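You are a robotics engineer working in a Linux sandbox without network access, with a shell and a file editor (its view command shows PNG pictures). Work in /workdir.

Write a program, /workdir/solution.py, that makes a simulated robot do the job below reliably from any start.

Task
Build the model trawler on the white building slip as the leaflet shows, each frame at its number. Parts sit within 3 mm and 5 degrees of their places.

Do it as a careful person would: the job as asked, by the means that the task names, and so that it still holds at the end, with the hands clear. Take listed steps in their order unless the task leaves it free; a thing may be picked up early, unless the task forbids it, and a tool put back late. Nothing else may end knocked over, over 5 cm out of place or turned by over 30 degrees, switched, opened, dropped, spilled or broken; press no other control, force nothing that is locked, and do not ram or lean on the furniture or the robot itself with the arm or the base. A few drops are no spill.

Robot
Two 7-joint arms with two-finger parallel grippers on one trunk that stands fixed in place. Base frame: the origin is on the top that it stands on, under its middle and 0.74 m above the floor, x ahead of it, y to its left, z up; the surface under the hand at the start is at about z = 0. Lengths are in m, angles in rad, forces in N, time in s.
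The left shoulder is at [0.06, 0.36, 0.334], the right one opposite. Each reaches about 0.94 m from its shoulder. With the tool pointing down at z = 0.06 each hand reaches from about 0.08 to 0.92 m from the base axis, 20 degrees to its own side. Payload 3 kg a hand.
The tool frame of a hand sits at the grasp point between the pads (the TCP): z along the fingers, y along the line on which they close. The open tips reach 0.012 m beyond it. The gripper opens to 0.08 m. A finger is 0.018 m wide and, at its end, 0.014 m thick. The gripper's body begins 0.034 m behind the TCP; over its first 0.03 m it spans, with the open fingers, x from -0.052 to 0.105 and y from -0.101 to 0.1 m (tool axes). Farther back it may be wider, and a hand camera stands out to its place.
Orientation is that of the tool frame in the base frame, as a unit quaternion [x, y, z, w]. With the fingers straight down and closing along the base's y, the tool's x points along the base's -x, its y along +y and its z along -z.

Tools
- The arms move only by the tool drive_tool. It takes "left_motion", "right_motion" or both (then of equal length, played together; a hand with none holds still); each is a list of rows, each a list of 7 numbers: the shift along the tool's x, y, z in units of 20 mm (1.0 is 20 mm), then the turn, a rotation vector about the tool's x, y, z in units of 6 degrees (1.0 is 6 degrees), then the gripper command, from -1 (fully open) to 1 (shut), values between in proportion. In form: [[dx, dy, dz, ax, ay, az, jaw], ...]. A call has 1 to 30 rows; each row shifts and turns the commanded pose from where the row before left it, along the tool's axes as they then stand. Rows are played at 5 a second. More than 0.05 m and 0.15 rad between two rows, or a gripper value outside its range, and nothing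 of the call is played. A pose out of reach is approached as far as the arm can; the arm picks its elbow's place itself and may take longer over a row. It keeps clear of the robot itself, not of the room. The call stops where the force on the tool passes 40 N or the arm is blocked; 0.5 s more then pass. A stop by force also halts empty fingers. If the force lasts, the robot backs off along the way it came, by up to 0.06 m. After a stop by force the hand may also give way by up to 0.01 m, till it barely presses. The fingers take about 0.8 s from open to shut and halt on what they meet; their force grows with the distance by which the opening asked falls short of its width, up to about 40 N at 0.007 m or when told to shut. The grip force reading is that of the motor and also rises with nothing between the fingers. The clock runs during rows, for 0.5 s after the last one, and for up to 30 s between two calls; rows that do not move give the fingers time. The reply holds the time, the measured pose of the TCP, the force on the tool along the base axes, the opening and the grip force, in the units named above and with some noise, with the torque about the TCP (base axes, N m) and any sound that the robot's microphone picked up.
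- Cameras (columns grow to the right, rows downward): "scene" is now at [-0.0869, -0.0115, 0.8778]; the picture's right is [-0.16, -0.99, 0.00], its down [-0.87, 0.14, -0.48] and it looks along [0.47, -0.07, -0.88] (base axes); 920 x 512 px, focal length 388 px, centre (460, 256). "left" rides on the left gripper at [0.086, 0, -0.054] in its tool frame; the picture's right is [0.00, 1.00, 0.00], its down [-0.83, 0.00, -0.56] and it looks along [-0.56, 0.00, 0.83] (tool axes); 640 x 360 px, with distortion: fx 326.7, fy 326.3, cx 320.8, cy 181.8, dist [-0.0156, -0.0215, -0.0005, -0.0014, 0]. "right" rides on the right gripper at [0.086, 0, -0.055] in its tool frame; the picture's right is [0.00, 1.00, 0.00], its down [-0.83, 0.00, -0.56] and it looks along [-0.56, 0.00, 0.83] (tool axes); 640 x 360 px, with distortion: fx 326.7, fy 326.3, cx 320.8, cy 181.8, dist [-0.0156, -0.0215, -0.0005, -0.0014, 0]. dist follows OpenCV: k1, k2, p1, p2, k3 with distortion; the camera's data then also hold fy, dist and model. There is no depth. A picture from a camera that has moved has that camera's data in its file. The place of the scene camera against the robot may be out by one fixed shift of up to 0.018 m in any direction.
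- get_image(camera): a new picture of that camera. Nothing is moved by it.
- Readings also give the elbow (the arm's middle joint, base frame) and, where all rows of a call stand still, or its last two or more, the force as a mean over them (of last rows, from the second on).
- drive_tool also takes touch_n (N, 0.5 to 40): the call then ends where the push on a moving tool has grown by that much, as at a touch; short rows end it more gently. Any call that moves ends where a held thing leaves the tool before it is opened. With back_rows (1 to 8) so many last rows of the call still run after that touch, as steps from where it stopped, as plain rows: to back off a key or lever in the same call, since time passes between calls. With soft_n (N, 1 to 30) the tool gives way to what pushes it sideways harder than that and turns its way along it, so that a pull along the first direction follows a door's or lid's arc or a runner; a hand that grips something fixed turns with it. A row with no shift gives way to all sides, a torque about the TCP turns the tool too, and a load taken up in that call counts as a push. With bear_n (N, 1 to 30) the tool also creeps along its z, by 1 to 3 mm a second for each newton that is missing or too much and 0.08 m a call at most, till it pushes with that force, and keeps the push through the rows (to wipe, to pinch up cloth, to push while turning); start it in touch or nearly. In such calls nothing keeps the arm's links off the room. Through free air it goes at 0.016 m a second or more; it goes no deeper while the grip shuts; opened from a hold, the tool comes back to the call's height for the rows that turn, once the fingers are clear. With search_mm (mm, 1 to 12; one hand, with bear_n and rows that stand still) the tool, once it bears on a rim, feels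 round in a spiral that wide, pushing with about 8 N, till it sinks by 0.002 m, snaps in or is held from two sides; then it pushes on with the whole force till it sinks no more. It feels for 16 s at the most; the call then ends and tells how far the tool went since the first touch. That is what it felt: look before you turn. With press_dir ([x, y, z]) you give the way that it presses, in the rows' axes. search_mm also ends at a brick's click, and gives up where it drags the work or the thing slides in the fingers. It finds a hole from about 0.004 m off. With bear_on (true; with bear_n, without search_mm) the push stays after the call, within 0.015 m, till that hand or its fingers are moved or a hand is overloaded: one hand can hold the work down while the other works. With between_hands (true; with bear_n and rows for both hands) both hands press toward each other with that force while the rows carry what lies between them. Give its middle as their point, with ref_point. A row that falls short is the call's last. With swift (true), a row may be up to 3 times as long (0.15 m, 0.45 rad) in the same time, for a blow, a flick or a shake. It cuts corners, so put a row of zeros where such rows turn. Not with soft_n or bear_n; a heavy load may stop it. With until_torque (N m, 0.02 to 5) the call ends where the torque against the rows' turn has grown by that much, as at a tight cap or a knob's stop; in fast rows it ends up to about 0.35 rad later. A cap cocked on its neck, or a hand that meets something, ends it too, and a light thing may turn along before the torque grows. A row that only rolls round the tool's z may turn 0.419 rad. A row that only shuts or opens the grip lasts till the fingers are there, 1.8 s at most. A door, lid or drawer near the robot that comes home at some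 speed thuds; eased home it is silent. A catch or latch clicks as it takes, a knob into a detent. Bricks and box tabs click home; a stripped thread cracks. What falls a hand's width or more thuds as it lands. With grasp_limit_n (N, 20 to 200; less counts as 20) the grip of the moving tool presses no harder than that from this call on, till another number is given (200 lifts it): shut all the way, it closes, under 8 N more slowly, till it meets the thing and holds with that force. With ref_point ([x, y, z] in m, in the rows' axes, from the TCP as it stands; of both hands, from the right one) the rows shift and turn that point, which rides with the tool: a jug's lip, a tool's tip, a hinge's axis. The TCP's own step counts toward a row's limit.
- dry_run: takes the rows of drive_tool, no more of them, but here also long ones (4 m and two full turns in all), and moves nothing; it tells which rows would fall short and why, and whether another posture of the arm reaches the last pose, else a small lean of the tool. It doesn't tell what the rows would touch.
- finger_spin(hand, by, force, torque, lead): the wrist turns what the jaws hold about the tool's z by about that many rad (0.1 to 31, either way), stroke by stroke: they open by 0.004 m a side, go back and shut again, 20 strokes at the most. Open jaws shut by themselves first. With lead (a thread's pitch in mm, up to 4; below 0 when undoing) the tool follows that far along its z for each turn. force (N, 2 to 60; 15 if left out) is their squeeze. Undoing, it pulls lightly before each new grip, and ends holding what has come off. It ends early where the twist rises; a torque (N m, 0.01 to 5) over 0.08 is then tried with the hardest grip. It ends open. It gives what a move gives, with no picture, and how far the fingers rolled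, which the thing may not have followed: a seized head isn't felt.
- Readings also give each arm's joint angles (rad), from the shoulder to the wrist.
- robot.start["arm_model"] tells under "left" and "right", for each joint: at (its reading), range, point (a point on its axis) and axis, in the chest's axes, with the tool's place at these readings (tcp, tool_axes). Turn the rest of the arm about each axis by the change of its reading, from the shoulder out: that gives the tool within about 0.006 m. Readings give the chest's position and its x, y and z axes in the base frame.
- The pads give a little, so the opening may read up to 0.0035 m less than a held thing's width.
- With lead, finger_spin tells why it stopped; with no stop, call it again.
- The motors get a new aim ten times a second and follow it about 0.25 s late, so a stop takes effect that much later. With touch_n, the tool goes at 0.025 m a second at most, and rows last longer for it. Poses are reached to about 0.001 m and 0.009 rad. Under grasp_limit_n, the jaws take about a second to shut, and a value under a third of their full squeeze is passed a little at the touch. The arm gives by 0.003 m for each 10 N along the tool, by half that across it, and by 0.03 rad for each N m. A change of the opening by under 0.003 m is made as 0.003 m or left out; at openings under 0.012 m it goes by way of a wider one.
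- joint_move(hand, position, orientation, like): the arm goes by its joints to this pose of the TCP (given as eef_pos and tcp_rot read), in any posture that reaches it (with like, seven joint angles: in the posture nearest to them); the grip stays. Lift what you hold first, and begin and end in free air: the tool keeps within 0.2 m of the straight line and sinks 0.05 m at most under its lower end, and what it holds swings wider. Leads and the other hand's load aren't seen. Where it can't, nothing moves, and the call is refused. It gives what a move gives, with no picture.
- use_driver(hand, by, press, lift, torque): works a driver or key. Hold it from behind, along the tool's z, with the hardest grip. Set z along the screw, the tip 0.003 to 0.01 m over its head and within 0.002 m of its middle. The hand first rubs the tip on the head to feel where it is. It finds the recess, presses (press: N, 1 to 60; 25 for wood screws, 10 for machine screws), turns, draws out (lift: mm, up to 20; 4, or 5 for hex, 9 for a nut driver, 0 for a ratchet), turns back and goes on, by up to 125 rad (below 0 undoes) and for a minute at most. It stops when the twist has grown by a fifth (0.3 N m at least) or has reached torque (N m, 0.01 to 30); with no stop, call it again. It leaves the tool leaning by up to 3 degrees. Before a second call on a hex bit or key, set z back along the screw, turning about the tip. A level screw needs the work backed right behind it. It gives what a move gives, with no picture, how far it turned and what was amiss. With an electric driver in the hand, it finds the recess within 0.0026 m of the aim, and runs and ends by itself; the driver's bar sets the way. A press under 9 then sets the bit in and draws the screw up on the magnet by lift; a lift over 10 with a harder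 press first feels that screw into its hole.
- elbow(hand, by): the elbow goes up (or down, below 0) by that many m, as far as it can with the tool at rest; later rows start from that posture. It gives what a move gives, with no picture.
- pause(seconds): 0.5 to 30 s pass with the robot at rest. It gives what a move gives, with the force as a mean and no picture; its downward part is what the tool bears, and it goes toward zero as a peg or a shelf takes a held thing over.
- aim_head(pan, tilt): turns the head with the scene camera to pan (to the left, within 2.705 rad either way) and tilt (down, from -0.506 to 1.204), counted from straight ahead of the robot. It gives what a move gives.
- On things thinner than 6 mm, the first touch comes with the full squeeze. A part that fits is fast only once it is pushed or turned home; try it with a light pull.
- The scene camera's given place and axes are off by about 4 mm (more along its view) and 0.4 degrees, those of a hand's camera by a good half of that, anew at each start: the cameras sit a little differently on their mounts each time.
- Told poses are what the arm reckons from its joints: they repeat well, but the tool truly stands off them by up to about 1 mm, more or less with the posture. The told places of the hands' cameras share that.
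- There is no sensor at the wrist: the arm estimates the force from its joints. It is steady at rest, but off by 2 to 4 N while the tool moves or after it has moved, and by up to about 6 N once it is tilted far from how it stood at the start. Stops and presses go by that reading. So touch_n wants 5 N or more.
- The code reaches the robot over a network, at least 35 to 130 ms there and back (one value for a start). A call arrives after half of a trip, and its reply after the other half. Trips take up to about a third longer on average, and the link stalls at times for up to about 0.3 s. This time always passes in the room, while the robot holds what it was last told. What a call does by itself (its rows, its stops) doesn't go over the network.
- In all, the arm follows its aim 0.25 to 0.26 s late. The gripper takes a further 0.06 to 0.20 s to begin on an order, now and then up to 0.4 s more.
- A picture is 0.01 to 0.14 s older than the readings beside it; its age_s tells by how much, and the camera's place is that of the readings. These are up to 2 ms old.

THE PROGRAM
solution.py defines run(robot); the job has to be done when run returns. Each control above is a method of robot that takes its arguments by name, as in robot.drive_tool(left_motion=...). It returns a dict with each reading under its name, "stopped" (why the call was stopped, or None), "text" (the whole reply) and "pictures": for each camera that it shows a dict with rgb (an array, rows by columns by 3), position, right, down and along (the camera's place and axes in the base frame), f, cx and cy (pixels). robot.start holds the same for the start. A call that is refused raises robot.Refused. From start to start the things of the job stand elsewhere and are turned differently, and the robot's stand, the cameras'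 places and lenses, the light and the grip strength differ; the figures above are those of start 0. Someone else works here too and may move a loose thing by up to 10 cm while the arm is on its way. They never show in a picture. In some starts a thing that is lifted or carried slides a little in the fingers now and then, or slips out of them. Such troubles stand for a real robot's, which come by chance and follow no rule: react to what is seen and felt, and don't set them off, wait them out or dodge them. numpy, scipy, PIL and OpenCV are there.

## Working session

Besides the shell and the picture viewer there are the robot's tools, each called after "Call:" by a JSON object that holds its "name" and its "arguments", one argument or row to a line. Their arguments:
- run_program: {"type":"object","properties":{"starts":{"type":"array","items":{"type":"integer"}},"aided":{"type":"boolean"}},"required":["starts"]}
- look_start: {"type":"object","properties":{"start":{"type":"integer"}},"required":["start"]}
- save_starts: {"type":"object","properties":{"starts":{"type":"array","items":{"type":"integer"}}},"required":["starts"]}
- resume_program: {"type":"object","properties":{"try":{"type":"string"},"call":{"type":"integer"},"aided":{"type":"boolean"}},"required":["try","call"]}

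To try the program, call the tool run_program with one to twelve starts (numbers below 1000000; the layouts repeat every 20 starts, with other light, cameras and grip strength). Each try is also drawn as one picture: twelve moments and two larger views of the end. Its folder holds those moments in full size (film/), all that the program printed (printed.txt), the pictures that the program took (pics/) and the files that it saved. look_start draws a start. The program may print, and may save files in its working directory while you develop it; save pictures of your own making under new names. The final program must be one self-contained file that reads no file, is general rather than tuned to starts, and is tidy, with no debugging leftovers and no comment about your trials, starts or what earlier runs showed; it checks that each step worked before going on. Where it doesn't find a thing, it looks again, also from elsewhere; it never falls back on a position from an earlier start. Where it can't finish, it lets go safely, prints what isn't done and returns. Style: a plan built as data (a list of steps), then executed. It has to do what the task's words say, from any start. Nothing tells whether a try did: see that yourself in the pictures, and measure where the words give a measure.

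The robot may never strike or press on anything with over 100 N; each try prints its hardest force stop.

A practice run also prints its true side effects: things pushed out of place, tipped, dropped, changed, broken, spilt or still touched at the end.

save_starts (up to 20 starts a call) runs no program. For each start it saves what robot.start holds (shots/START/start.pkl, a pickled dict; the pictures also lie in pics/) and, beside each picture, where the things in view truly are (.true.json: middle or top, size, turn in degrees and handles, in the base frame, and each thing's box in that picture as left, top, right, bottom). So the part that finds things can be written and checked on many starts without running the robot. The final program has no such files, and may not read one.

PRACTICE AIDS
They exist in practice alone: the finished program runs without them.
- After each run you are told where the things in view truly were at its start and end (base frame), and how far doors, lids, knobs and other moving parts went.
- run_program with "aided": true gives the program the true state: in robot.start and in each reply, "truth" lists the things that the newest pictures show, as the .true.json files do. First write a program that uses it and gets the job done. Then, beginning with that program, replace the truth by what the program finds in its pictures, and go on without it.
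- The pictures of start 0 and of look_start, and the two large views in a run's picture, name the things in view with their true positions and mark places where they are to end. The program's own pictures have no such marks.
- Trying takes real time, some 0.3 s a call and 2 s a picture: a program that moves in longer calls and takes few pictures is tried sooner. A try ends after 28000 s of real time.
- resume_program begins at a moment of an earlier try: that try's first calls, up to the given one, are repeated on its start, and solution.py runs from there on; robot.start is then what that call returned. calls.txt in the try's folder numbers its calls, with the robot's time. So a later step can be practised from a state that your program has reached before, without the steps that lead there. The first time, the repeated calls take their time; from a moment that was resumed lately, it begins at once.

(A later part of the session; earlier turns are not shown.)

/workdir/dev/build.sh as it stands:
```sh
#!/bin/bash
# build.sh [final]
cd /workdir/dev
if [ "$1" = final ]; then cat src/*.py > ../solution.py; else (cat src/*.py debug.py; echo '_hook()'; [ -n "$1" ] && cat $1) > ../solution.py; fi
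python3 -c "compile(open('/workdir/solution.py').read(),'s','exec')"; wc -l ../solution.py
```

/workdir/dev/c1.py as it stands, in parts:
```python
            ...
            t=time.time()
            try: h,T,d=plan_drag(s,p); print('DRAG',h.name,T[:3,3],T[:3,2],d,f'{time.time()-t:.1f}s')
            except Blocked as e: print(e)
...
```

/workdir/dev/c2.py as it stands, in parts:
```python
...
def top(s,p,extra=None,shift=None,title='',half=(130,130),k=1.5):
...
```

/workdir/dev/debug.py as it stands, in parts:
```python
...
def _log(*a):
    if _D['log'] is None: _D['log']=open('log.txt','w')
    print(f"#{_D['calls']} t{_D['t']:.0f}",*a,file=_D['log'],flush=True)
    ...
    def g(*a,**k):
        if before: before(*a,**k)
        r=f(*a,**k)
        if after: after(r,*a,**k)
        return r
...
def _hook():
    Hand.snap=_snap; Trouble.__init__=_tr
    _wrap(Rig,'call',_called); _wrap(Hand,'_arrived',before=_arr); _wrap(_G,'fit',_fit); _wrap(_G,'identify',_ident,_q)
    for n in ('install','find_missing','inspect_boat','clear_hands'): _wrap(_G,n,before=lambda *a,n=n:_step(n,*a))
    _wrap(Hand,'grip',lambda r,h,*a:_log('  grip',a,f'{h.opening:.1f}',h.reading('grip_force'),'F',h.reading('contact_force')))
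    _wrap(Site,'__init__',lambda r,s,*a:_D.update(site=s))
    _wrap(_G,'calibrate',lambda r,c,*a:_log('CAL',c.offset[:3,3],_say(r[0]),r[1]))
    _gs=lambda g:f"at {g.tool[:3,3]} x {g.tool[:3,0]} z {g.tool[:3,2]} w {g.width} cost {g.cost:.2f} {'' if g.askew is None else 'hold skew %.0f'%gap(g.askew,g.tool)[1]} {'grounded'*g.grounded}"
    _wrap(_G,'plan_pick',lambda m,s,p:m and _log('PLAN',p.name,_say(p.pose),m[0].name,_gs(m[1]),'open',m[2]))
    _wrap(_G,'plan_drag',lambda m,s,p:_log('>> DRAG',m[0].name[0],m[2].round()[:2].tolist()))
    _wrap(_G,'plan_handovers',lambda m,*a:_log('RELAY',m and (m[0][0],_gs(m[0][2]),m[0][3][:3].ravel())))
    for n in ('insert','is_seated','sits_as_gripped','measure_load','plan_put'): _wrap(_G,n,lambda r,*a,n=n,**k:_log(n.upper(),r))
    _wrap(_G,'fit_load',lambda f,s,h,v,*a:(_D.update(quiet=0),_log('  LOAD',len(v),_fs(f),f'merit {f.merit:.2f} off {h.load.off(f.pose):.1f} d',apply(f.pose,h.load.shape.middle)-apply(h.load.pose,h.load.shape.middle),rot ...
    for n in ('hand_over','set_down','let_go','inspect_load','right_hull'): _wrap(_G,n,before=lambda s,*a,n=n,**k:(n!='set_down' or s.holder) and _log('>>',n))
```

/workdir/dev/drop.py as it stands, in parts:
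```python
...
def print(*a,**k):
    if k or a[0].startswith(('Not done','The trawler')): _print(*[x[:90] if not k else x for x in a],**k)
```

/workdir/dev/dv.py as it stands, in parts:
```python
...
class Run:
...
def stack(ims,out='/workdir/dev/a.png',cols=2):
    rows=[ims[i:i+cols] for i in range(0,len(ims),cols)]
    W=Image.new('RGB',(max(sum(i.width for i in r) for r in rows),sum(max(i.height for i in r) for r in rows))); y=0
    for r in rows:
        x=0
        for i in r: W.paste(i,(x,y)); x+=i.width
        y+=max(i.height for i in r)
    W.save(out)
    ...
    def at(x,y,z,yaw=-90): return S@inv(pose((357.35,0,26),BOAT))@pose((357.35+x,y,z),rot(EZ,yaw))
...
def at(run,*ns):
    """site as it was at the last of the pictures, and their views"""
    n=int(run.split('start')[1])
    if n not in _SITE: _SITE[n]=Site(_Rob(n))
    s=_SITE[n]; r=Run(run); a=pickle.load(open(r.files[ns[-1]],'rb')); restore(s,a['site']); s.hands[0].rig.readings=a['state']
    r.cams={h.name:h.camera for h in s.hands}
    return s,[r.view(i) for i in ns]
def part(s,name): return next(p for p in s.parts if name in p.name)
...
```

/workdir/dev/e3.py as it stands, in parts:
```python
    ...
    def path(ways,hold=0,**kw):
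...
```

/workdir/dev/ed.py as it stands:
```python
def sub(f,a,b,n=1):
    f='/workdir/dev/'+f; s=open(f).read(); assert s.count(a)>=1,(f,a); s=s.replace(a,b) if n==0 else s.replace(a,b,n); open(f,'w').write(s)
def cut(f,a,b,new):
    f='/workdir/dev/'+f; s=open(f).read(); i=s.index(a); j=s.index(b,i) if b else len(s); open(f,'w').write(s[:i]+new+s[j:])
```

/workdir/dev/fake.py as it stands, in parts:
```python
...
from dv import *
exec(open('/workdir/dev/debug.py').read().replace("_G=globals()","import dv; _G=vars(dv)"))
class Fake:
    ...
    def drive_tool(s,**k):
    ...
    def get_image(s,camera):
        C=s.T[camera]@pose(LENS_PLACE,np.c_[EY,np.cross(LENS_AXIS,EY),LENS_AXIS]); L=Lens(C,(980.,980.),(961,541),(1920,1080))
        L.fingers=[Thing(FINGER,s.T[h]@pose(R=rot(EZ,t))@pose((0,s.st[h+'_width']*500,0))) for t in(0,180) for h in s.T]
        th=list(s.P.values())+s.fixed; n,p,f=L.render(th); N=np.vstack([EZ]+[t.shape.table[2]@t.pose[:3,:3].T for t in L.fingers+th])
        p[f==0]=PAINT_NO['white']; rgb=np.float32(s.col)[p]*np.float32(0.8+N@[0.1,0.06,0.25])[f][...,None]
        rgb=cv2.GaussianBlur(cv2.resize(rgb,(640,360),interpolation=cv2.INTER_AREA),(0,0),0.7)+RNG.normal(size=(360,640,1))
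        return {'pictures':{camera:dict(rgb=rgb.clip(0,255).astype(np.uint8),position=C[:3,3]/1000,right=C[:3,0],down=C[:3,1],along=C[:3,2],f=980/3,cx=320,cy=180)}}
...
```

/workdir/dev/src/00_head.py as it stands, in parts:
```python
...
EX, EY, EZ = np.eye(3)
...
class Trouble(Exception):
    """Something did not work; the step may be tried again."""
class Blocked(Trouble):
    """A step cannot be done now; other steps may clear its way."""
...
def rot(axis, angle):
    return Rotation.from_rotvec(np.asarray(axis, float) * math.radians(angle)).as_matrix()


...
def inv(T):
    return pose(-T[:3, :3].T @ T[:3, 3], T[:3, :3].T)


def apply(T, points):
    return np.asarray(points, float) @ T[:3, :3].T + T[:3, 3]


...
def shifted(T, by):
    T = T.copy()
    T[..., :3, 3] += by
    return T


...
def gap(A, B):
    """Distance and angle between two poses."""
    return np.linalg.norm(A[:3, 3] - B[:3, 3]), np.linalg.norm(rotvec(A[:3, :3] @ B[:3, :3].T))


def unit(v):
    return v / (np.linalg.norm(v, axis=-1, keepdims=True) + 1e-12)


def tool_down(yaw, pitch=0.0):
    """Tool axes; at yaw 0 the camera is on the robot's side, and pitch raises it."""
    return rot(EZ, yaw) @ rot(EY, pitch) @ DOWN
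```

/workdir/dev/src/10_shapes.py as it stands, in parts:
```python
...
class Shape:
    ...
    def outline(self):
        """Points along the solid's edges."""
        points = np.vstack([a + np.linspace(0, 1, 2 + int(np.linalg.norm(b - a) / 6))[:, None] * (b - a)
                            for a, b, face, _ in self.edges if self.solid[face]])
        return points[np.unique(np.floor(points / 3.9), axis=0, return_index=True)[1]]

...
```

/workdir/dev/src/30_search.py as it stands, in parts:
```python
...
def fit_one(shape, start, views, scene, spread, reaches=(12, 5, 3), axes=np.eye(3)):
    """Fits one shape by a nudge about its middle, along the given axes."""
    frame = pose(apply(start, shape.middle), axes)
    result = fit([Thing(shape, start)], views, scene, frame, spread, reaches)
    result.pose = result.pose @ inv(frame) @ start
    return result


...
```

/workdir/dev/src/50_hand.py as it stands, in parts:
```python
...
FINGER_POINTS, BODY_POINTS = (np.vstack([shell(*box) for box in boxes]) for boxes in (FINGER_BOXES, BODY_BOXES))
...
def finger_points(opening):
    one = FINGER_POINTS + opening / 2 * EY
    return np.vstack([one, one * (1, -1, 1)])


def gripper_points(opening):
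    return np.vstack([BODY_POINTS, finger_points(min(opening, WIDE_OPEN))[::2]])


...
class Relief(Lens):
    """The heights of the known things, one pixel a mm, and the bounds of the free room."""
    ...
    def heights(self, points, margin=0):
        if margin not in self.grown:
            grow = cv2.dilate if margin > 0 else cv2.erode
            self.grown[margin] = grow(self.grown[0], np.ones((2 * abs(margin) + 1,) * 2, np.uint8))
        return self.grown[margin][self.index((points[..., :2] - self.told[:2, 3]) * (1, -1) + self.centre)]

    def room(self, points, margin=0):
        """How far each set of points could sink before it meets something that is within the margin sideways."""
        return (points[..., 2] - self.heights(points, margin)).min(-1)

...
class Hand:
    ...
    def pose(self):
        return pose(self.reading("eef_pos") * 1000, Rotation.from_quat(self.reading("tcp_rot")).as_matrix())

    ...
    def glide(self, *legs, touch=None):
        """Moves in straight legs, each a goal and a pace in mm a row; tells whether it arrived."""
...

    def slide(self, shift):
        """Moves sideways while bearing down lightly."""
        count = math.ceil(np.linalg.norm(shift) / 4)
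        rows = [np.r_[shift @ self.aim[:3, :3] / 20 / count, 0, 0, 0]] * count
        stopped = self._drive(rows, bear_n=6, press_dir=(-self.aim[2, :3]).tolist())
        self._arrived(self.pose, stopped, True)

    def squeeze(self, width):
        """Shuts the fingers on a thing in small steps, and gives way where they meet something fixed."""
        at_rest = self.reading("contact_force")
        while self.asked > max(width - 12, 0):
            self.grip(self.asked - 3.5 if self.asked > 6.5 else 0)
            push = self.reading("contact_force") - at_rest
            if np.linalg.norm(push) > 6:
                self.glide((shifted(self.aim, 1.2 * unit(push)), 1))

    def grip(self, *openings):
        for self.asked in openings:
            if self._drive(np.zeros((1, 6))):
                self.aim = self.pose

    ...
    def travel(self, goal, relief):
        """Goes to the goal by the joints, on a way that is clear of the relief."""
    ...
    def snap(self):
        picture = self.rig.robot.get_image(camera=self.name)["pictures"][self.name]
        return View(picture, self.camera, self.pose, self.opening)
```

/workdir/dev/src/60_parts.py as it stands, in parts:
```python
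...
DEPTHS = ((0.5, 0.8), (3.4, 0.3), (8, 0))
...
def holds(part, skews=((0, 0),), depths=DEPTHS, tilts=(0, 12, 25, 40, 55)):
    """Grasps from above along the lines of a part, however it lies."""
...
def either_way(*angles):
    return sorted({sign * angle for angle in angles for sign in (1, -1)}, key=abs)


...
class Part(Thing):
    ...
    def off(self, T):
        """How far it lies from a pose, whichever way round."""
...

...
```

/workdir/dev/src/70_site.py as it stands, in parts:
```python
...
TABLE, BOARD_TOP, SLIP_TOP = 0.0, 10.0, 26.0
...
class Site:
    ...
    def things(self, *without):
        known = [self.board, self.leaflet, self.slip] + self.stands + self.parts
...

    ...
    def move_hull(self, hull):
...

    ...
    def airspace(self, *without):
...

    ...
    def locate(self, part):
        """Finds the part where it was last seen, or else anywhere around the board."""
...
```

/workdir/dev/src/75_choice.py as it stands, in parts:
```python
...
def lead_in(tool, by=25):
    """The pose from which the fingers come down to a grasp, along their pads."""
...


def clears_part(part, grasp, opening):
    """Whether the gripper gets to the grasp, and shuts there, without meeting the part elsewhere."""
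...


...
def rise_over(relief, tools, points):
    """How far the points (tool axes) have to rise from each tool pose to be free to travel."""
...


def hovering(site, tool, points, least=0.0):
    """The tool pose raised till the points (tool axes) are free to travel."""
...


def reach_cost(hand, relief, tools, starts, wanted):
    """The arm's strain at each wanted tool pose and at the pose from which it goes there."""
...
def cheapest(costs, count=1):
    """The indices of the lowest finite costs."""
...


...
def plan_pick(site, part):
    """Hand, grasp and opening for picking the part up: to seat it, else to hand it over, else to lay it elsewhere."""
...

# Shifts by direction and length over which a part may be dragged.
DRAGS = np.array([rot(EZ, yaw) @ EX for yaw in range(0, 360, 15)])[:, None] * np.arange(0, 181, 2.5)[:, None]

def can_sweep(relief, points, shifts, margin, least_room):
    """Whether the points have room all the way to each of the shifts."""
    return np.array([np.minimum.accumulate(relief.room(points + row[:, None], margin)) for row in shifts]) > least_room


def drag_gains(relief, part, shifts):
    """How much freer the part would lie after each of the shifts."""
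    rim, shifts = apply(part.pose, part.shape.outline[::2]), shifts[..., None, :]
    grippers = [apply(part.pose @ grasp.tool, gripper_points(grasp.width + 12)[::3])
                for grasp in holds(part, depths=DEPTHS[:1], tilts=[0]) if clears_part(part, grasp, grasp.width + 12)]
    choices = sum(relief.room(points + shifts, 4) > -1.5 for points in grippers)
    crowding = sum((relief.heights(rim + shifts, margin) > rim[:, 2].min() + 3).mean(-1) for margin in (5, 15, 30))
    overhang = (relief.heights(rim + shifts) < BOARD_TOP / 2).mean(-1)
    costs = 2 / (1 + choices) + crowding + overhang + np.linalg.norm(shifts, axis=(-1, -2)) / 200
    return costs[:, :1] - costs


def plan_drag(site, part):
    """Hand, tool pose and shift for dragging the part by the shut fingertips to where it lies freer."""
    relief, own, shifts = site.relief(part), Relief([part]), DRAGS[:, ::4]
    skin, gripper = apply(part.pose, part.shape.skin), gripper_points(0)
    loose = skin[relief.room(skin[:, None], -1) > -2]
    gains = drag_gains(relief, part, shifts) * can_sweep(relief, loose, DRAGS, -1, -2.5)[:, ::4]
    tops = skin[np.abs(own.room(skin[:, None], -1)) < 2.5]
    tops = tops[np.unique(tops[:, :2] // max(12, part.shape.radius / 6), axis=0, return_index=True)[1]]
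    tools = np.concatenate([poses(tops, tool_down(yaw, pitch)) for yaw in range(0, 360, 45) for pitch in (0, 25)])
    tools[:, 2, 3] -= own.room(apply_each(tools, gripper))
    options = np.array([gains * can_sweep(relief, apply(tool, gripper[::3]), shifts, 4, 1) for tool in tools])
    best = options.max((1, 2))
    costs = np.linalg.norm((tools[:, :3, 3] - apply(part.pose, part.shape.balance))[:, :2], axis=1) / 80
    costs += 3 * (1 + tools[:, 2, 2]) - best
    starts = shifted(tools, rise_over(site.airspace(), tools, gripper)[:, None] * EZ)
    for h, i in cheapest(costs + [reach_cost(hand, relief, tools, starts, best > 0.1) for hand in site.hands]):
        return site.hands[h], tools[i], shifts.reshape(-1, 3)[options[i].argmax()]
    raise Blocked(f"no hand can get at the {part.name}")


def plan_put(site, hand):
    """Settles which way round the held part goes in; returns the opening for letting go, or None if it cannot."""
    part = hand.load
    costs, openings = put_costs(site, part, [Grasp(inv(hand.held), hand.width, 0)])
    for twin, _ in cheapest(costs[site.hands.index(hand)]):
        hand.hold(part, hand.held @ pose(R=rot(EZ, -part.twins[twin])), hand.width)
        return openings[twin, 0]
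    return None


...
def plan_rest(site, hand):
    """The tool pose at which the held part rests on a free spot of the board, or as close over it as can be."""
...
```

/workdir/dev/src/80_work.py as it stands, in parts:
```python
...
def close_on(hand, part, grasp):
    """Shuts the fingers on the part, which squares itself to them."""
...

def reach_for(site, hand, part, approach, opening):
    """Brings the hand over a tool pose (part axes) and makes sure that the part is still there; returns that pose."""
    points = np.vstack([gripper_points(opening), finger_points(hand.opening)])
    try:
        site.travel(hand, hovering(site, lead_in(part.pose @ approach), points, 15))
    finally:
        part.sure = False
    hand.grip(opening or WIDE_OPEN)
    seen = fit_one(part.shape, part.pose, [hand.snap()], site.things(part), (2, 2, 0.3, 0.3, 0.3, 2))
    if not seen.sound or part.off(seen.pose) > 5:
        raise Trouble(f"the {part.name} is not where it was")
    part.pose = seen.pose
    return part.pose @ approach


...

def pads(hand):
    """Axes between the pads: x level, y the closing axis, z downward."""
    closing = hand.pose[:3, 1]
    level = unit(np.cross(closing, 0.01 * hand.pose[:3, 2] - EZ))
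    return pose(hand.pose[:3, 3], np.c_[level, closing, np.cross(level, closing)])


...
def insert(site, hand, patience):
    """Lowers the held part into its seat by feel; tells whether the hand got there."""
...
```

```bash
cd /workdir; sed -n 70,77p runs/023_start26/calls.txt; cat > solution.py <<'EOF'
import numpy as np
from scipy.spatial.transform import Rotation
def run(robot):
    R=Rotation.from_quat(robot.start['left_tcp_rot']).as_matrix(); dn=(-R[2]).tolist()
    def show(t,r):
        tr=robot.get_image(camera='left')['truth']
        f=[x for x in tr if 'frame' in x['name'] and x['centre'][2]<0.02]
        print(t,r['time_s'],r['left_eef_pos'],r['left_contact_force'],(r['stopped'] or '')[30:80],f and (f[0]['centre'],f[0]['yaw']))
    def rows(s,n): return [[*(np.array(s)@R/20/n),0,0,0,1]]*n
    show('press',robot.drive_tool(left_motion=rows((0,0,0),6),bear_n=6,press_dir=dn))
    show('slide',robot.drive_tool(left_motion=rows((10,0,0),5),bear_n=6,press_dir=dn))
    try: show('back',robot.drive_tool(left_motion=rows((-10,0,0),3),bear_n=6,press_dir=dn,touch_n=14))
    except robot.Refused as e: print(e)
    show('plain',robot.drive_tool(left_motion=rows((-10,0,0),4),touch_n=14))
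EOF
```

```text
70 155.5 s joint_move
71 156.3 s drive_tool
72 156.4 s get_image
73 158.1 s drive_tool
74 162.7 s drive_tool
75 163.9 s drive_tool
76 167.0 s drive_tool
77 168.6 s joint_move
```

Call:
{"name": "resume_program", "arguments": {
  "try": "023_start26",
  "call": 74,
  "aided": true
}}

```text
start 26: the program ran to its end; ended at 169 s after 8 calls; force stops 0; side effects: trawler frame1 is still touched; picture: runs/024_start26/film.png
truly, at the start (base frame, m): plywood keel middle [0.269, 0.082, 0.044], turned -90.0 degrees; hull frame middle [0.357, 0.36, 0.042], turned 0.0 degrees; hull frame middle [0.297, -0.18, 0.038], turned 0.0 degrees; hull frame middle [0.477, 0.36, 0.036], turned 0.0 degrees; hull frame middle [0.417, -0.18, 0.036], turned 0.0 degrees; hull frame middle [0.297, 0.36, 0.036], turned 0.0 degrees; hull frame middle [0.357, -0.18, 0.036], turned 0.0 degrees; hull frame middle [0.417, 0.36, 0.037], turned 0.0 degrees; brown stringer middle [0.217, 0.225, 0.02], turned -90.0 degrees; brown stringer middle [0.217, -0.045, 0.02], turned -90.0 degrees; aft deck middle [0.475, 0.19, 0.031], turned -90.0 degrees; fore deck middle [0.475, -0.009, 0.02], turned -90.0 degrees; trawler wheelhouse middle [0.466, -0.309, 0.025], turned 140.0 degrees; trawler mast middle [0.487, -0.225, 0.055], turned -90.0 degrees; leaflet middle [0.642, 0.09, 0.133], turned -90.0 degrees; building slip middle [0.357, 0.1, 0.023], turned -90.0 degrees
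truly, at the end (base frame, m): plywood keel middle [0.357, 0.082, 0.06], turned -90.0 degrees; hull frame middle [0.388, 0.31, 0.012], turned -118.0 degrees; hull frame middle [0.297, -0.18, 0.038], turned 0.0 degrees; hull frame middle [0.477, 0.36, 0.036], turned 0.0 degrees; hull frame middle [0.417, -0.18, 0.036], turned 0.0 degrees; hull frame middle [0.297, 0.36, 0.036], turned 0.0 degrees; hull frame middle [0.357, -0.18, 0.036], turned 0.0 degrees; hull frame middle [0.417, 0.36, 0.037], turned 0.0 degrees; brown stringer middle [0.217, 0.225, 0.02], turned -90.0 degrees; brown stringer middle [0.217, -0.045, 0.02], turned -90.0 degrees; aft deck middle [0.475, 0.19, 0.031], turned -90.0 degrees; fore deck middle [0.475, -0.009, 0.02], turned -90.0 degrees; trawler wheelhouse middle [0.466, -0.309, 0.025], turned 140.0 degrees; trawler mast middle [0.487, -0.225, 0.055], turned -90.0 degrees; building slip middle [0.357, 0.1, 0.023], turned -90.0 degrees; trawler kit board middle [0.357, 0.09, 0.025], turned -90.0 degrees
press 164.8 [0.4129, 0.3165, 0.0292] [0.1, 1.6, 5.7]  ([0.389, 0.31, 0.012], -140.0)
slide 166.5 [0.4229, 0.3169, 0.0291] [-1.4, -0.8, 3.9]  ([0.39, 0.31, 0.012], -165.0)
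back 167.8 [0.4147, 0.3166, 0.0292] [-1.1, -0.7, 15.4]  ([0.389, 0.31, 0.012], -129.0)
plain 169.3 [0.4046, 0.3167, 0.0292] [4.3, 0.9, 8.6]  ([0.388, 0.31, 0.012], -116.0)
```

```bash
cd /workdir/dev; cat > /tmp/e1.py <<'EOF'
import sys; sys.path.insert(0,'/workdir/dev')
from ed import *
cut('src/50_hand.py',"    def slide(","    def squeeze(","")
f='src/75_choice.py'
cut(f,"# Shifts by direction and length","def plan_put(",'''def can_sweep(relief, points, shifts, margin, least_room):
    """Whether the points have room all the way to each of a row of shifts."""
    return np.minimum.accumulate(relief.room(points + shifts[:, None], margin)) > least_room


def push_lines(relief, part):
    """Rows of shifts along which the part can slide, about square to its sides, with how much each would free it."""
    skin, rim = apply(part.pose, part.shape.skin), apply(part.pose, part.shape.outline[::2])
    loose = skin[relief.room(skin[:, None], -1) > -2]
    grippers = [apply(part.pose @ grasp.tool, gripper_points(grasp.width + 12)[::3])
                for grasp in holds(part, depths=DEPTHS[:1], tilts=(0, 25)) if clears_part(part, grasp, grasp.width + 12)]
    axes = [unit(axis * (1, 1, 0)) for axis in part.pose[:3, :3].T if abs(axis[2]) < 0.8]
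    for axis, sign, turn in itertools.product(axes, (1, -1), either_way(0, 15, 30)):
        shifts = np.arange(0, 121, 2.5)[:, None] * (rot(EZ, turn) @ axis) * sign
        choices = sum(relief.room(points + shifts[:, None], 4) > -1.5 for points in grippers)
        moved = rim + shifts[:, None]
        crowding = sum((relief.heights(moved, margin) > rim[:, 2].min() + 5).mean(1) for margin in (5, 15, 30))
        overhang = (relief.heights(moved) < BOARD_TOP / 2).mean(1)
        costs = 6 / (3 + choices) + crowding + overhang + np.linalg.norm(shifts, axis=1) / (300 - 5 * abs(turn))
        yield shifts, (costs[0] - costs) * can_sweep(relief, loose, shifts, -1, -2.5)


def behind(part, shifts):
    """Tool poses from which the shut fingers push the part at its foot, towards its balance."""
    own, gripper, way = Relief([part]), gripper_points(0), unit(shifts[-1])
    balance = apply(part.pose, part.shape.balance)
    skin = apply(part.pose, part.shape.skin) - balance
    lane = skin[np.abs(skin @ np.cross(way, EZ)) < 12]
    rear = (lane @ way).min()
    start = balance + (rear - 70) * way + (lane[lane @ way < rear + 6, 2].min() + 0.7) * EZ
    for yaw, pitch in itertools.product(range(0, 360, 15), (0, 20, 35, -15)):
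        points = gripper @ tool_down(yaw, pitch).T
        place = start - points[:, 2].min() * EZ
        steps = can_sweep(own, place + points[::2], shifts, 2, 0).sum()
        yield pose(place + shifts[max(steps - 1, 0)], tool_down(yaw, pitch))


def plan_push(site, part):
    """Hand, tool pose and shift for pushing the part to where it lies freer."""
    relief, gripper, options = site.relief(part), gripper_points(0), []
    for shifts, gains in push_lines(relief, part):
        for tool in behind(part, shifts) if gains.max() > 0.1 else []:
            within_reach = gains * can_sweep(relief, apply(tool, gripper), shifts, 2, -1)
            if within_reach.max() > 0.1:
                edgeways = 1 - np.abs(unit(shifts[-1]) @ tool[:3, :2]).max()
                options.append((edgeways - within_reach.max(), tool, shifts[within_reach.argmax()]))
    if options:
        costs, tools, shifts = map(np.array, zip(*options))
        starts = shifted(tools, rise_over(site.airspace(), tools, gripper)[:, None] * EZ)
        for h, i in cheapest(costs + [reach_cost(hand, relief, tools, starts, costs < np.inf) for hand in site.hands]):
            return site.hands[h], tools[i], shifts[i]
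    raise Blocked(f"no hand can get at the {part.name}")


''')
f='src/80_work.py'
cut(f,"def reach_for(","def pads(",'''def reach_for(site, hand, part, approach, opening, grounded):
    """Brings the fingers to a pose in the part's axes, after making sure from right above that it is still there."""
    points = np.vstack([gripper_points(opening), finger_points(hand.opening)])
    try:
        site.travel(hand, hovering(site, lead_in(part.pose @ approach), points, 15))
    finally:
        part.sure = False
    hand.grip(opening)
    seen = fit_one(part.shape, part.pose, [hand.snap()], site.things(part), (2, 2, 0.3, 0.3, 0.3, 2))
    if not seen.sound or part.off(seen.pose) > 5:
        raise Trouble(f"the {part.name} is not where it was")
    part.pose, part.tried = seen.pose, (*part.tried, approach)
    tool = part.pose @ approach
    if not hand.glide((lead_in(tool), 5), (tool, 4), touch=7) and gap(hand.pose, tool)[0] > 2:
        raise Trouble(f"the fingers met something on their way to the {part.name}")
    if grounded:
        hand.glide((shifted(tool, -5 * EZ), 0.6), touch=5)
        hand.glide((shifted(hand.aim, 0.5 * EZ), 1))


def push(site, part):
    """Pushes a part that cannot be picked up where it lies, and finds it again."""
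    hand, tool, shift = plan_push(site, part)
    reach_for(site, hand, part, inv(part.pose) @ tool, 0, True)
    start = hand.aim
    hand.glide((shifted(start, shift + 3 * unit(shift) + 0.5 * EZ), 3), touch=7)
    moved = (hand.pose - start)[:3, 3] * (1, 1, 0)
    hand.glide((shifted(hand.aim, 2 * EZ - 2 * unit(shift)), 3))
    part.pose = shifted(part.pose, moved - 3 * unit(shift))
    site.locate(part)


def pick_up(site, part, pushes=3):
    """Lifts the part, after pushing it free if need be."""
    plan = plan_pick(site, part)
    if plan:
        hand, grasp, opening = plan
        reach_for(site, hand, part, grasp.approach, opening, grasp.grounded)
        close_on(hand, part, grasp)
        hand.glide((hovering(site, hand.aim, hand.points), 8))
    elif pushes:
        push(site, part)
        pick_up(site, part, pushes - 1)
    else:
        raise Blocked(f"the {part.name} does not come free")


''')
sub('debug.py',"'plan_drag',lambda m,s,p:_log('>> DRAG'","'plan_push',lambda m,s,p:_log('>> PUSH'")
sub('c1.py','plan_drag','plan_push'); sub('c2.py','plan_drag','plan_push')
EOF
python3 /tmp/e1.py; export OMP_NUM_THREADS=1 OPENBLAS_NUM_THREADS=1; time python3 c2.py 0 1 2 7 8 9 10 11 12
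```

```text
real	0m37.083s
user	0m36.617s
sys	0m0.476s
```

View /workdir/dev/a.png

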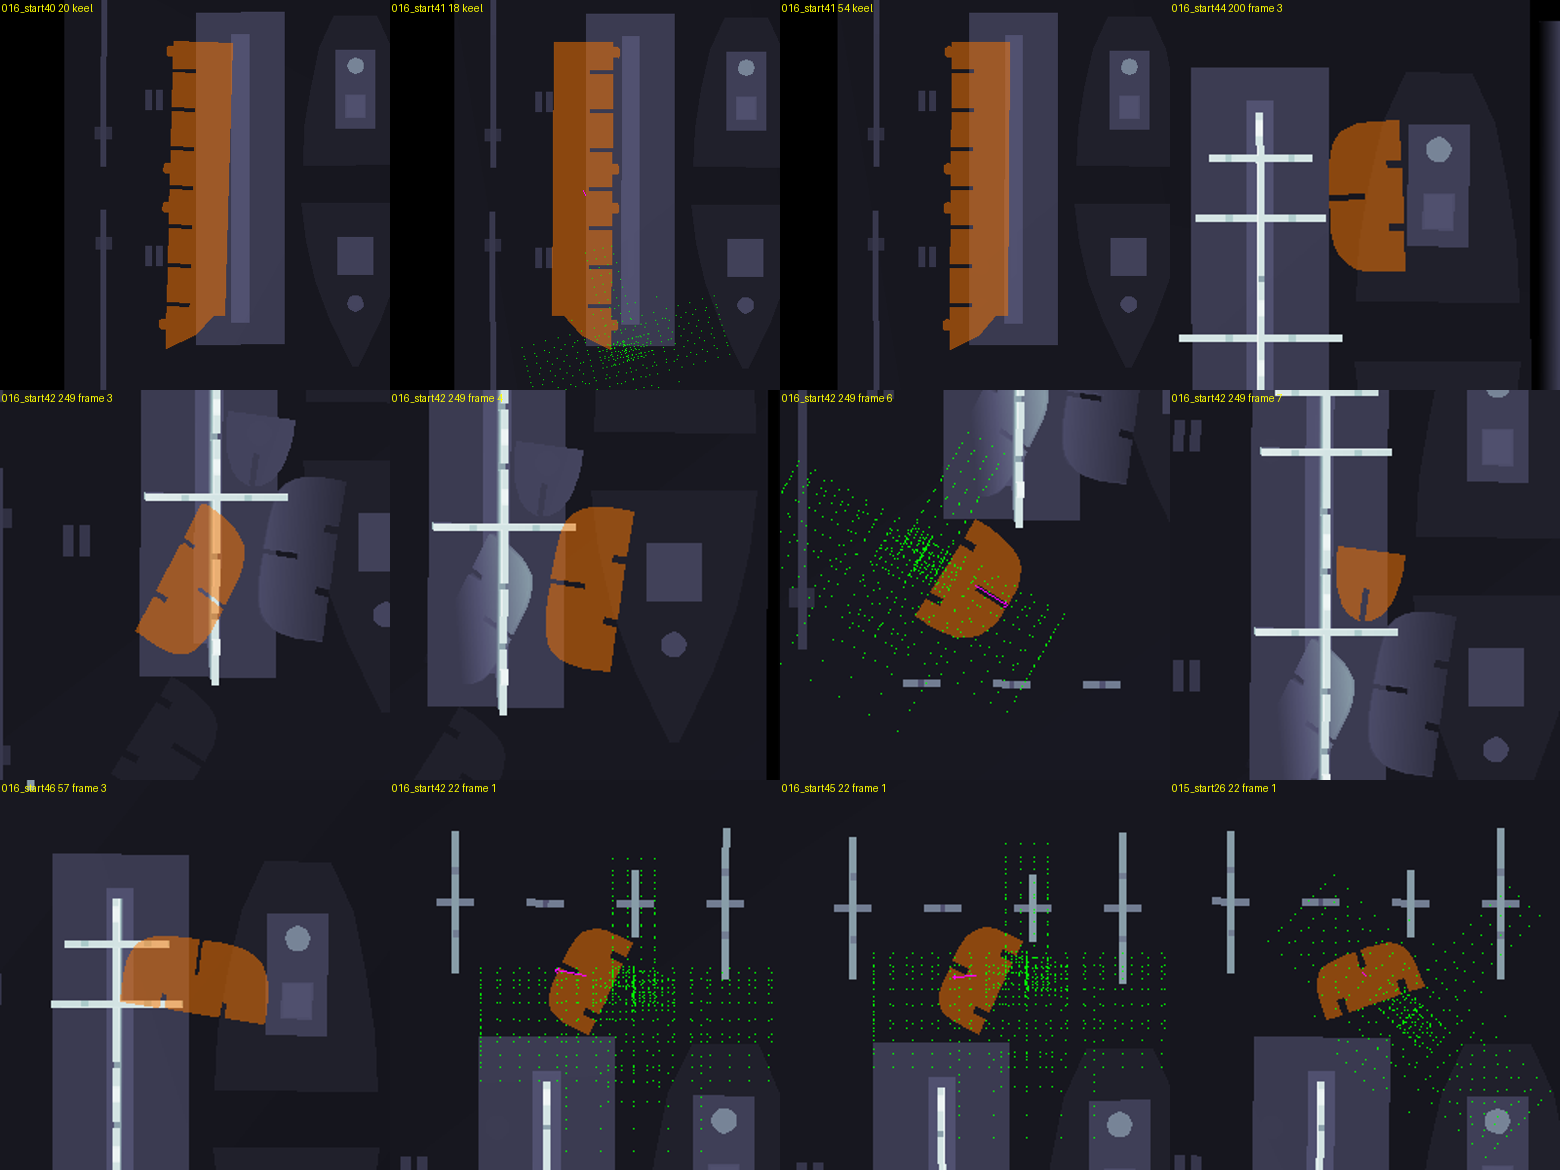

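```bash
cd /workdir/dev; cat > /tmp/e1.py <<'EOF'
import sys; sys.path.insert(0,'/workdir/dev')
from ed import *
f='src/75_choice.py'
cut(f,"def push_lines(","def plan_put(",'''def open_holds(site, part):
    """The gripper's points at the plainest holds that a hand could take if the part lay free."""
    grasps = [g for g in holds(part, depths=DEPTHS[:1], tilts=(0, 12, 25)) if clears_part(part, g, g.width + 12)]
    tools = part.pose @ np.reshape([grasp.tool for grasp in grasps], (-1, 4, 4))
    strain = np.min([reach_cost(hand, site.relief(), tools, tools, tools[:, 2, 2] < 0) for hand in site.hands], 0)
    return [np.vstack([apply(tool, BODY_POINTS) - 5 * EZ, apply(tool, finger_points(grasp.width + 8)[::2])])
            for grasp, tool in itertools.compress(zip(grasps, tools), strain < np.inf)]


def push_lines(site, part):
    """Rows of shifts along which the part can slide, about square to its sides, with how much each would free it."""
    relief, grippers = site.relief(part), open_holds(site, part)
    skin, rim = apply(part.pose, part.shape.skin), apply(part.pose, part.shape.outline[::2])
    loose = skin[relief.room(skin[:, None], -1) > -2]
    axes = [unit(axis * (1, 1, 0)) for axis in part.pose[:3, :3].T if abs(axis[2]) < 0.8]
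    for axis, sign, turn in itertools.product(axes, (1, -1), either_way(0, 3, 8, 16, 30)):
        shifts = np.arange(0, 121, 2.5)[:, None] * (rot(EZ, turn) @ axis) * sign
        choices = sum(relief.room(points + shifts[:, None], 4) > -1.5 for points in grippers)
        moved = rim + shifts[:, None]
        crowding = sum((relief.heights(moved, margin) > rim[:, 2].min() + 5).mean(1) for margin in (5, 15, 30))
        overhang = (relief.heights(moved) < BOARD_TOP / 2).mean(1)
        costs = 6 / (3 + choices) + crowding + overhang + np.linalg.norm(shifts, axis=1) / (300 - 5 * abs(turn))
        yield shifts, (costs[0] - maximum_filter1d(costs, 5)) * can_sweep(relief, loose, shifts, -1, -2.5)


def behind(relief, part, shifts):
    """Tool poses from which the shut fingers push the part low down, towards its balance."""
    own, gripper, way = Relief([part]), gripper_points(0), unit(shifts[-1])
    balance, skin = apply(part.pose, part.shape.balance), apply(part.pose, part.shape.skin)
    lane = skin[np.abs((skin - balance) @ np.cross(way, EZ)) < 10]
    rear = lane[lane @ way < (lane @ way).min() + 6]
    start = (balance + ((rear[0] - balance) @ way - 70) * way) * (1, 1, 0) + rear[:, 2].min() * EZ
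    for yaw, pitch in itertools.product(range(0, 360, 15), (0, 20, 35, -15)):
        points = gripper @ tool_down(yaw, pitch).T
        place = start - points[:, 2].min() * EZ
        place += shifts[max(can_sweep(own, place + points[::2], shifts, 2, -0.1).sum() - 1, 0)]
        rise = max(-relief.room(place + points, 2), 0)
        if rise < np.ptp(rear[:, 2]) - 2:
            yield pose(place + (rise + 0.7) * EZ, tool_down(yaw, pitch))


def plan_push(site, part):
    """Hand, tool pose and shift for pushing the part to where it lies freer."""
    relief, gripper, options = site.relief(part), gripper_points(0), []
    for shifts, gains in push_lines(site, part):
        for tool in behind(relief, part, shifts) if gains.max() > 0.1 else []:
            within_reach = gains * can_sweep(relief, apply(tool, gripper), shifts, 2, 0)
            if within_reach.max() > 0.1:
                edgeways = 1 - np.abs(unit(shifts[-1]) @ tool[:3, :2]).max()
                options.append((edgeways - within_reach.max(), tool, shifts[within_reach.argmax()]))
    if options:
        costs, tools, shifts = map(np.array, zip(*options))
        starts = shifted(tools, rise_over(site.airspace(), tools, gripper)[:, None] * EZ)
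        for h, i in cheapest(costs + [reach_cost(hand, relief, tools, starts, costs < np.inf) for hand in site.hands]):
            return site.hands[h], tools[i], shifts[i]
    raise Blocked(f"no hand can get at the {part.name}")


''')
EOF
python3 /tmp/e1.py; export OMP_NUM_THREADS=1 OPENBLAS_NUM_THREADS=1; time python3 c2.py 0 1 2 7 8 9 10 3 12
```

```text
real	0m52.513s
user	0m51.955s
sys	0m0.476s
```

View /workdir/dev/a.png

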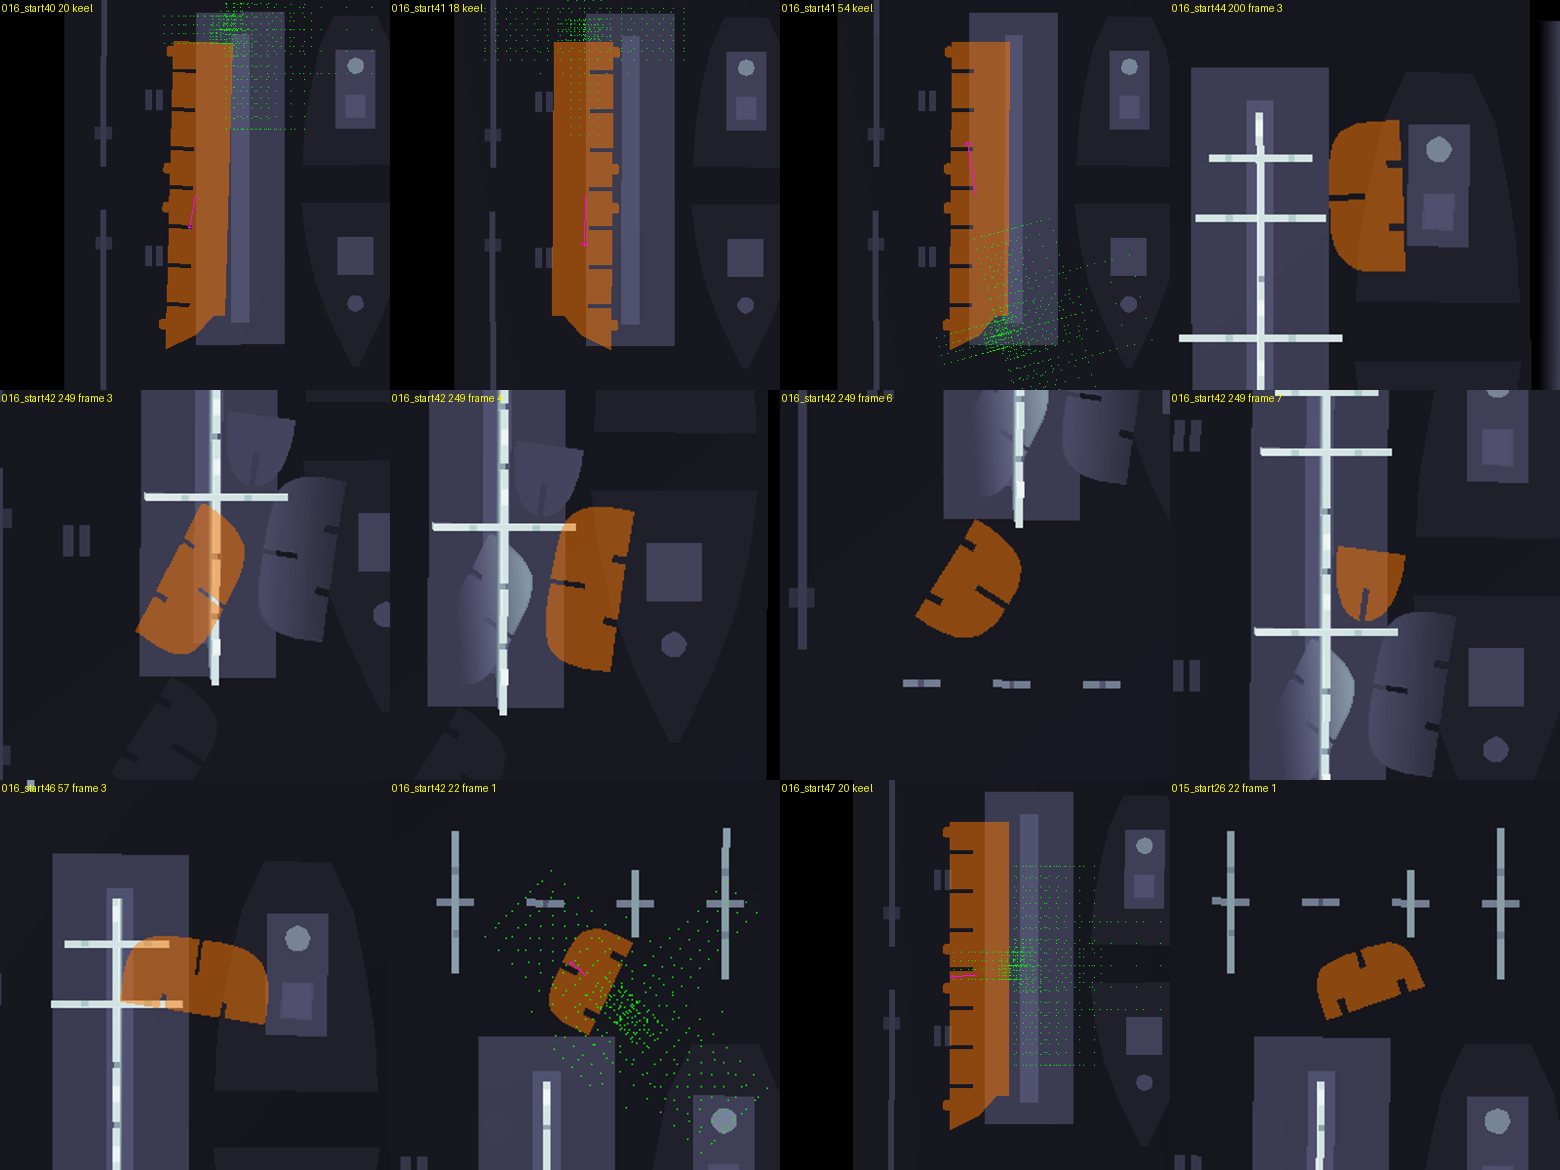

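```bash
cd /workdir/dev; cat > c3.py <<'EOF'
from c2 import *
seed=int(sys.argv[1]); N=int(sys.argv[2]); G=np.random.default_rng(seed); ims=[]; res=[]
def attempt(s,p):
    for n in range(4):
        m=plan_pick(s,p)
        if m: return f"p{n}"+('k' if m[1].askew is not None and gap(m[1].askew,m[1].tool)[1]>1 else '')
        if n==3: return None
        try: h,T,d=plan_push(s,p)
        except Blocked: return None
        p.pose=shifted(p.pose,d)
for it in range(N):
    s,(v,)=at(['015_start26','015_start20'][it%2],15)
    fr=s.kit[1]; k=G.integers(7); p=fr[k]; home=p.pose
    for q in fr[:k]: q.placed=True
    s.move_hull(s.hull); rel=s.relief(p)
    while True:
        f=G.uniform(0,1)**2; c=home[:3,3]*(1-f)+f*(s.hull@p.seat)[:3,3]+G.normal(size=3)*45; c[2]=12
        R=rot(EZ,G.uniform(0,360))@rot(EY,90); p.pose=pose(c-R@p.shape.middle,R); sk=apply(p.pose,p.shape.skin)
        if rel.room(sk,2)>-1.5 and rel.heights(sk).min()>5: break
    T=p.pose; r=attempt(s,p)
    if not r:
        for q in fr: q.placed=q is not p
        s.move_hull(s.hull); r=attempt(s,p); r=r and 'late'+r
    res.append(r)
    if not r: ims.append(top(s,p,title=f'{seed} {it} {p.name} {c.round()}',k=1.2))
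print(res)
if ims: stack(ims,f'/tmp/mc{seed%2}.png',cols=5)
EOF
export OMP_NUM_THREADS=1 OPENBLAS_NUM_THREADS=1; rm -f /tmp/mc?.png; time (python3 c3.py 0 30 & python3 c3.py 1 30; wait); python3 -c "
from dv import *
stack([Image.open(f) for f in glob.glob('/tmp/mc?.png')],cols=1)"
```

```text
['p0', 'p0', 'p0k', 'p0k', None, 'p0k', 'p0', 'p0k', 'latep0', 'p0', 'p0', 'p0', 'p0', 'latep0', 'p1k', 'p0', 'p0', 'p0', 'p0', 'p0k', 'p0', None, 'p0', 'latep0', None, 'p0k', 'p0', 'p0k', 'p0', 'latep0k']
['p1', 'p0', 'p2k', 'latep0', 'latep0', 'p0', 'p0k', 'p0', 'p0', 'p0k', 'p0', 'p0', 'p1k', 'p0k', None, 'p0', 'latep0k', 'latep1', 'p0', 'p0k', 'p0k', 'p0', 'p0', None, 'p0k', 'p0', 'p0', 'p0', 'latep0', 'p0']
real	2m4.381s
user	3m54.082s
sys	0m8.797s
```

View /workdir/dev/a.png

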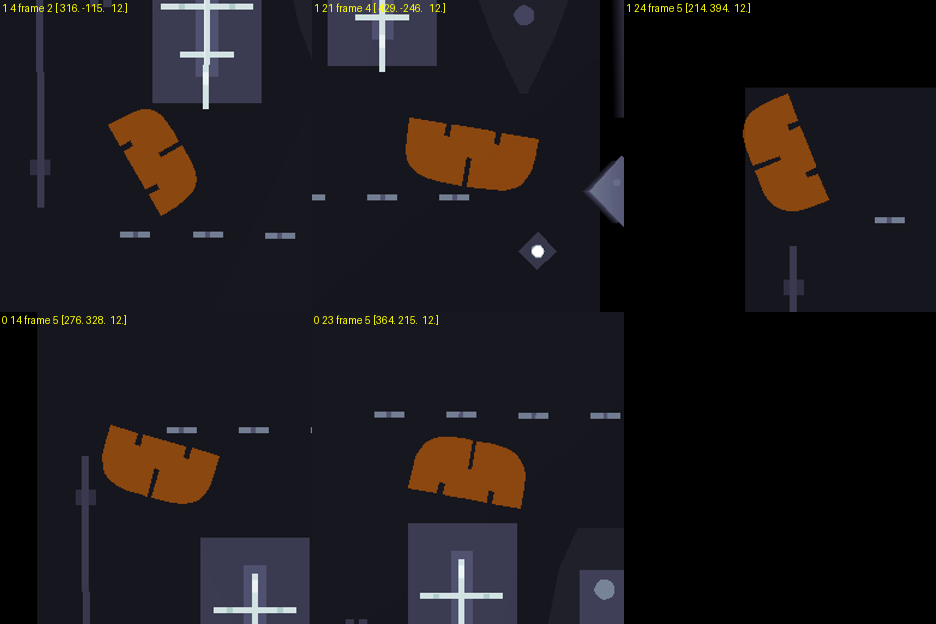

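```bash
cd /workdir/dev; cat > /tmp/e1.py <<'EOF'
import sys; sys.path.insert(0,'/workdir/dev')
from ed import *
f='src/75_choice.py'
sub(f,"""        choices = sum(relief.room(points + shifts[:, None], 4) > -1.5 for points in grippers)
        moved = rim + shifts[:, None]
""","""        lengths, moved = np.linalg.norm(shifts, axis=1), rim + shifts[:, None]
        choices = (lengths > 3) * sum(relief.room(points + shifts[:, None], margin) > -1.5
                                      for points in grippers for margin in (0, 4))
""")
sub(f,"""costs = 6 / (3 + choices) + crowding + overhang + np.linalg.norm(shifts, axis=1) / (300 - 5 * abs(turn))
        yield shifts, (costs[0] - maximum_filter1d(costs, 5)) * can_sweep""","""costs = 8 / (4 + choices) + crowding + overhang + lengths / (400 - 7 * abs(turn))
        yield shifts, (costs[0] - gaussian_filter1d(costs, 1.5)) * (lengths > 3) * can_sweep""")
sub(f,"- 5 * EZ, apply(tool, finger_points(grasp.width + 8)","- 4.5 * EZ, apply(tool, finger_points(grasp.width + 8)")
sub(f,"tilts=(0, 12, 25)) if clears","tilts=(0, 12, 25, 40)) if clears")
EOF
python3 /tmp/e1.py;export OMP_NUM_THREADS=1 OPENBLAS_NUM_THREADS=1; rm -f /tmp/mc?.png; time (python3 c3.py 0 30 & python3 c3.py 1 30; wait); grep -n "STEP" ../runs/015_start20/log.txt | cut -c1-60 | head -12
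```

```text
['p1', 'p0', 'p1k', 'latep0', 'latep0', 'p0', 'p0k', 'p0', 'p0', 'p0k', 'p0', 'p0', 'p1k', 'p0k', None, 'p0', 'latep0k', 'latep0k', 'p0', 'p0k', 'p0k', 'p0', 'p0', 'latep1', 'p0k', 'p0', 'p0', 'p0', 'latep0', 'p0']
['p0', 'p0', 'p0k', 'p0k', 'latep1k', 'p0k', 'p0', 'p0k', 'latep0', 'p0', 'p0', 'p0', 'p0', 'latep0', 'p2k', 'p0', 'p0', 'p0', 'p0', 'p0k', 'p0', None, 'p0', 'p1', None, 'p0k', 'p0', 'p0k', 'p0', 'latep0k']
1:#0 t0 === STEP survey the table
55:#28 t41 === STEP find all parts
56:#28 t41 === STEP seat the keel
85:#42 t91 === STEP seat the frame 1
119:#60 t120 === STEP seat the frame 2
153:#78 t153 === STEP seat the frame 3
190:#99 t192 === STEP seat the frame 4
222:#115 t222 === STEP seat the frame 5
252:#129 t246 === STEP seat the frame 6
287:#148 t282 === STEP seat the frame 7
320:#165 t312 === STEP seat the port stringer
360:#185 t340 === STEP seat the starboard stringer
real	2m23.160s
user	4m31.892s
sys	0m6.488s
```

```bash
cd /workdir/dev; cat > /tmp/x.py <<'EOF'
_pr=present; _done=set(); _holds=holds
def present(site):
    hand=site.holder; part=hand.load
    if part.name not in _done:
        _done.add(part.name); tool=plan_rest(site,hand); site.travel(hand,hovering(site,tool,hand.points))
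        hand.glide((shifted(tool,15*EZ)@pose(R=rot(EX,12)),5)); hand.load=None; part.sure=False; hand.grip(50); raise Trouble('test drop')
    return _pr(site)
def holds(part,skews=((0,0),),**k): return _holds(part,((0,18),(0,-18)),**k)
EOF
python3 mkres.py 015_start20 s99 2 /tmp/x.py
```

```text
2393 ../solution.py
99 192.1 s get_image
100 195.9 s joint_move
resume 015_start20 call 99
```

Call:
{"name": "resume_program", "arguments": {
  "try": "015_start20",
  "call": 99,
  "aided": true
}}

```text
start 20: the program ran to its end; ended at 643 s after 266 calls; force stops 0; side effects: none; picture: runs/025_start20/film.png
truly, at the start (base frame, m): plywood keel middle [0.269, -0.017, 0.044], turned -90.0 degrees; hull frame middle [0.357, 0.26, 0.042], turned 0.0 degrees; hull frame middle [0.297, -0.28, 0.038], turned 0.0 degrees; hull frame middle [0.477, 0.26, 0.036], turned 0.0 degrees; hull frame middle [0.417, -0.28, 0.036], turned 0.0 degrees; hull frame middle [0.297, 0.26, 0.036], turned 0.0 degrees; hull frame middle [0.357, -0.28, 0.036], turned 0.0 degrees; hull frame middle [0.417, 0.26, 0.037], turned 0.0 degrees; brown stringer middle [0.217, 0.125, 0.02], turned -90.0 degrees; brown stringer middle [0.217, -0.145, 0.02], turned -90.0 degrees; aft deck middle [0.475, 0.09, 0.031], turned -90.0 degrees; fore deck middle [0.475, -0.109, 0.02], turned -90.0 degrees; trawler wheelhouse middle [0.555, -0.274, 0.025], turned 135.0 degrees; trawler mast middle [0.487, -0.325, 0.055], turned -90.0 degrees; leaflet middle [0.644, -0.002, 0.133], turned -89.0 degrees; building slip middle [0.357, 0.0, 0.023], turned -90.0 degrees
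truly, at the end (base frame, m): plywood keel middle [0.357, -0.018, 0.06], turned -90.0 degrees; hull frame middle [0.356, 0.11, 0.068], turned -90.0 degrees; hull frame middle [0.357, 0.07, 0.064], turned -90.0 degrees; hull frame middle [0.357, 0.03, 0.062], turned 90.0 degrees; hull frame middle [0.357, -0.011, 0.062], turned 90.0 degrees; hull frame middle [0.357, -0.05, 0.062], turned -90.0 degrees; hull frame middle [0.357, -0.28, 0.036], turned 0.0 degrees; hull frame middle [0.417, 0.26, 0.037], turned 0.0 degrees; brown stringer middle [0.217, 0.125, 0.02], turned -90.0 degrees; brown stringer middle [0.217, -0.145, 0.02], turned -90.0 degrees; aft deck middle [0.475, 0.09, 0.031], turned -90.0 degrees; fore deck middle [0.475, -0.109, 0.02], turned -90.0 degrees; trawler wheelhouse middle [0.614, -0.302, 0.019], turned 119.0 degrees; trawler mast middle [0.487, -0.325, 0.055], turned -90.0 degrees
seat the frame 4: test drop
seat the frame 4: the fingers did not close on the frame 4 as planned
seat the frame 4: the frame 4 slipped out of the fingers
seat the frame 5: test drop
seat the frame 5: the frame 5 has to be laid down and taken anew
[]
```

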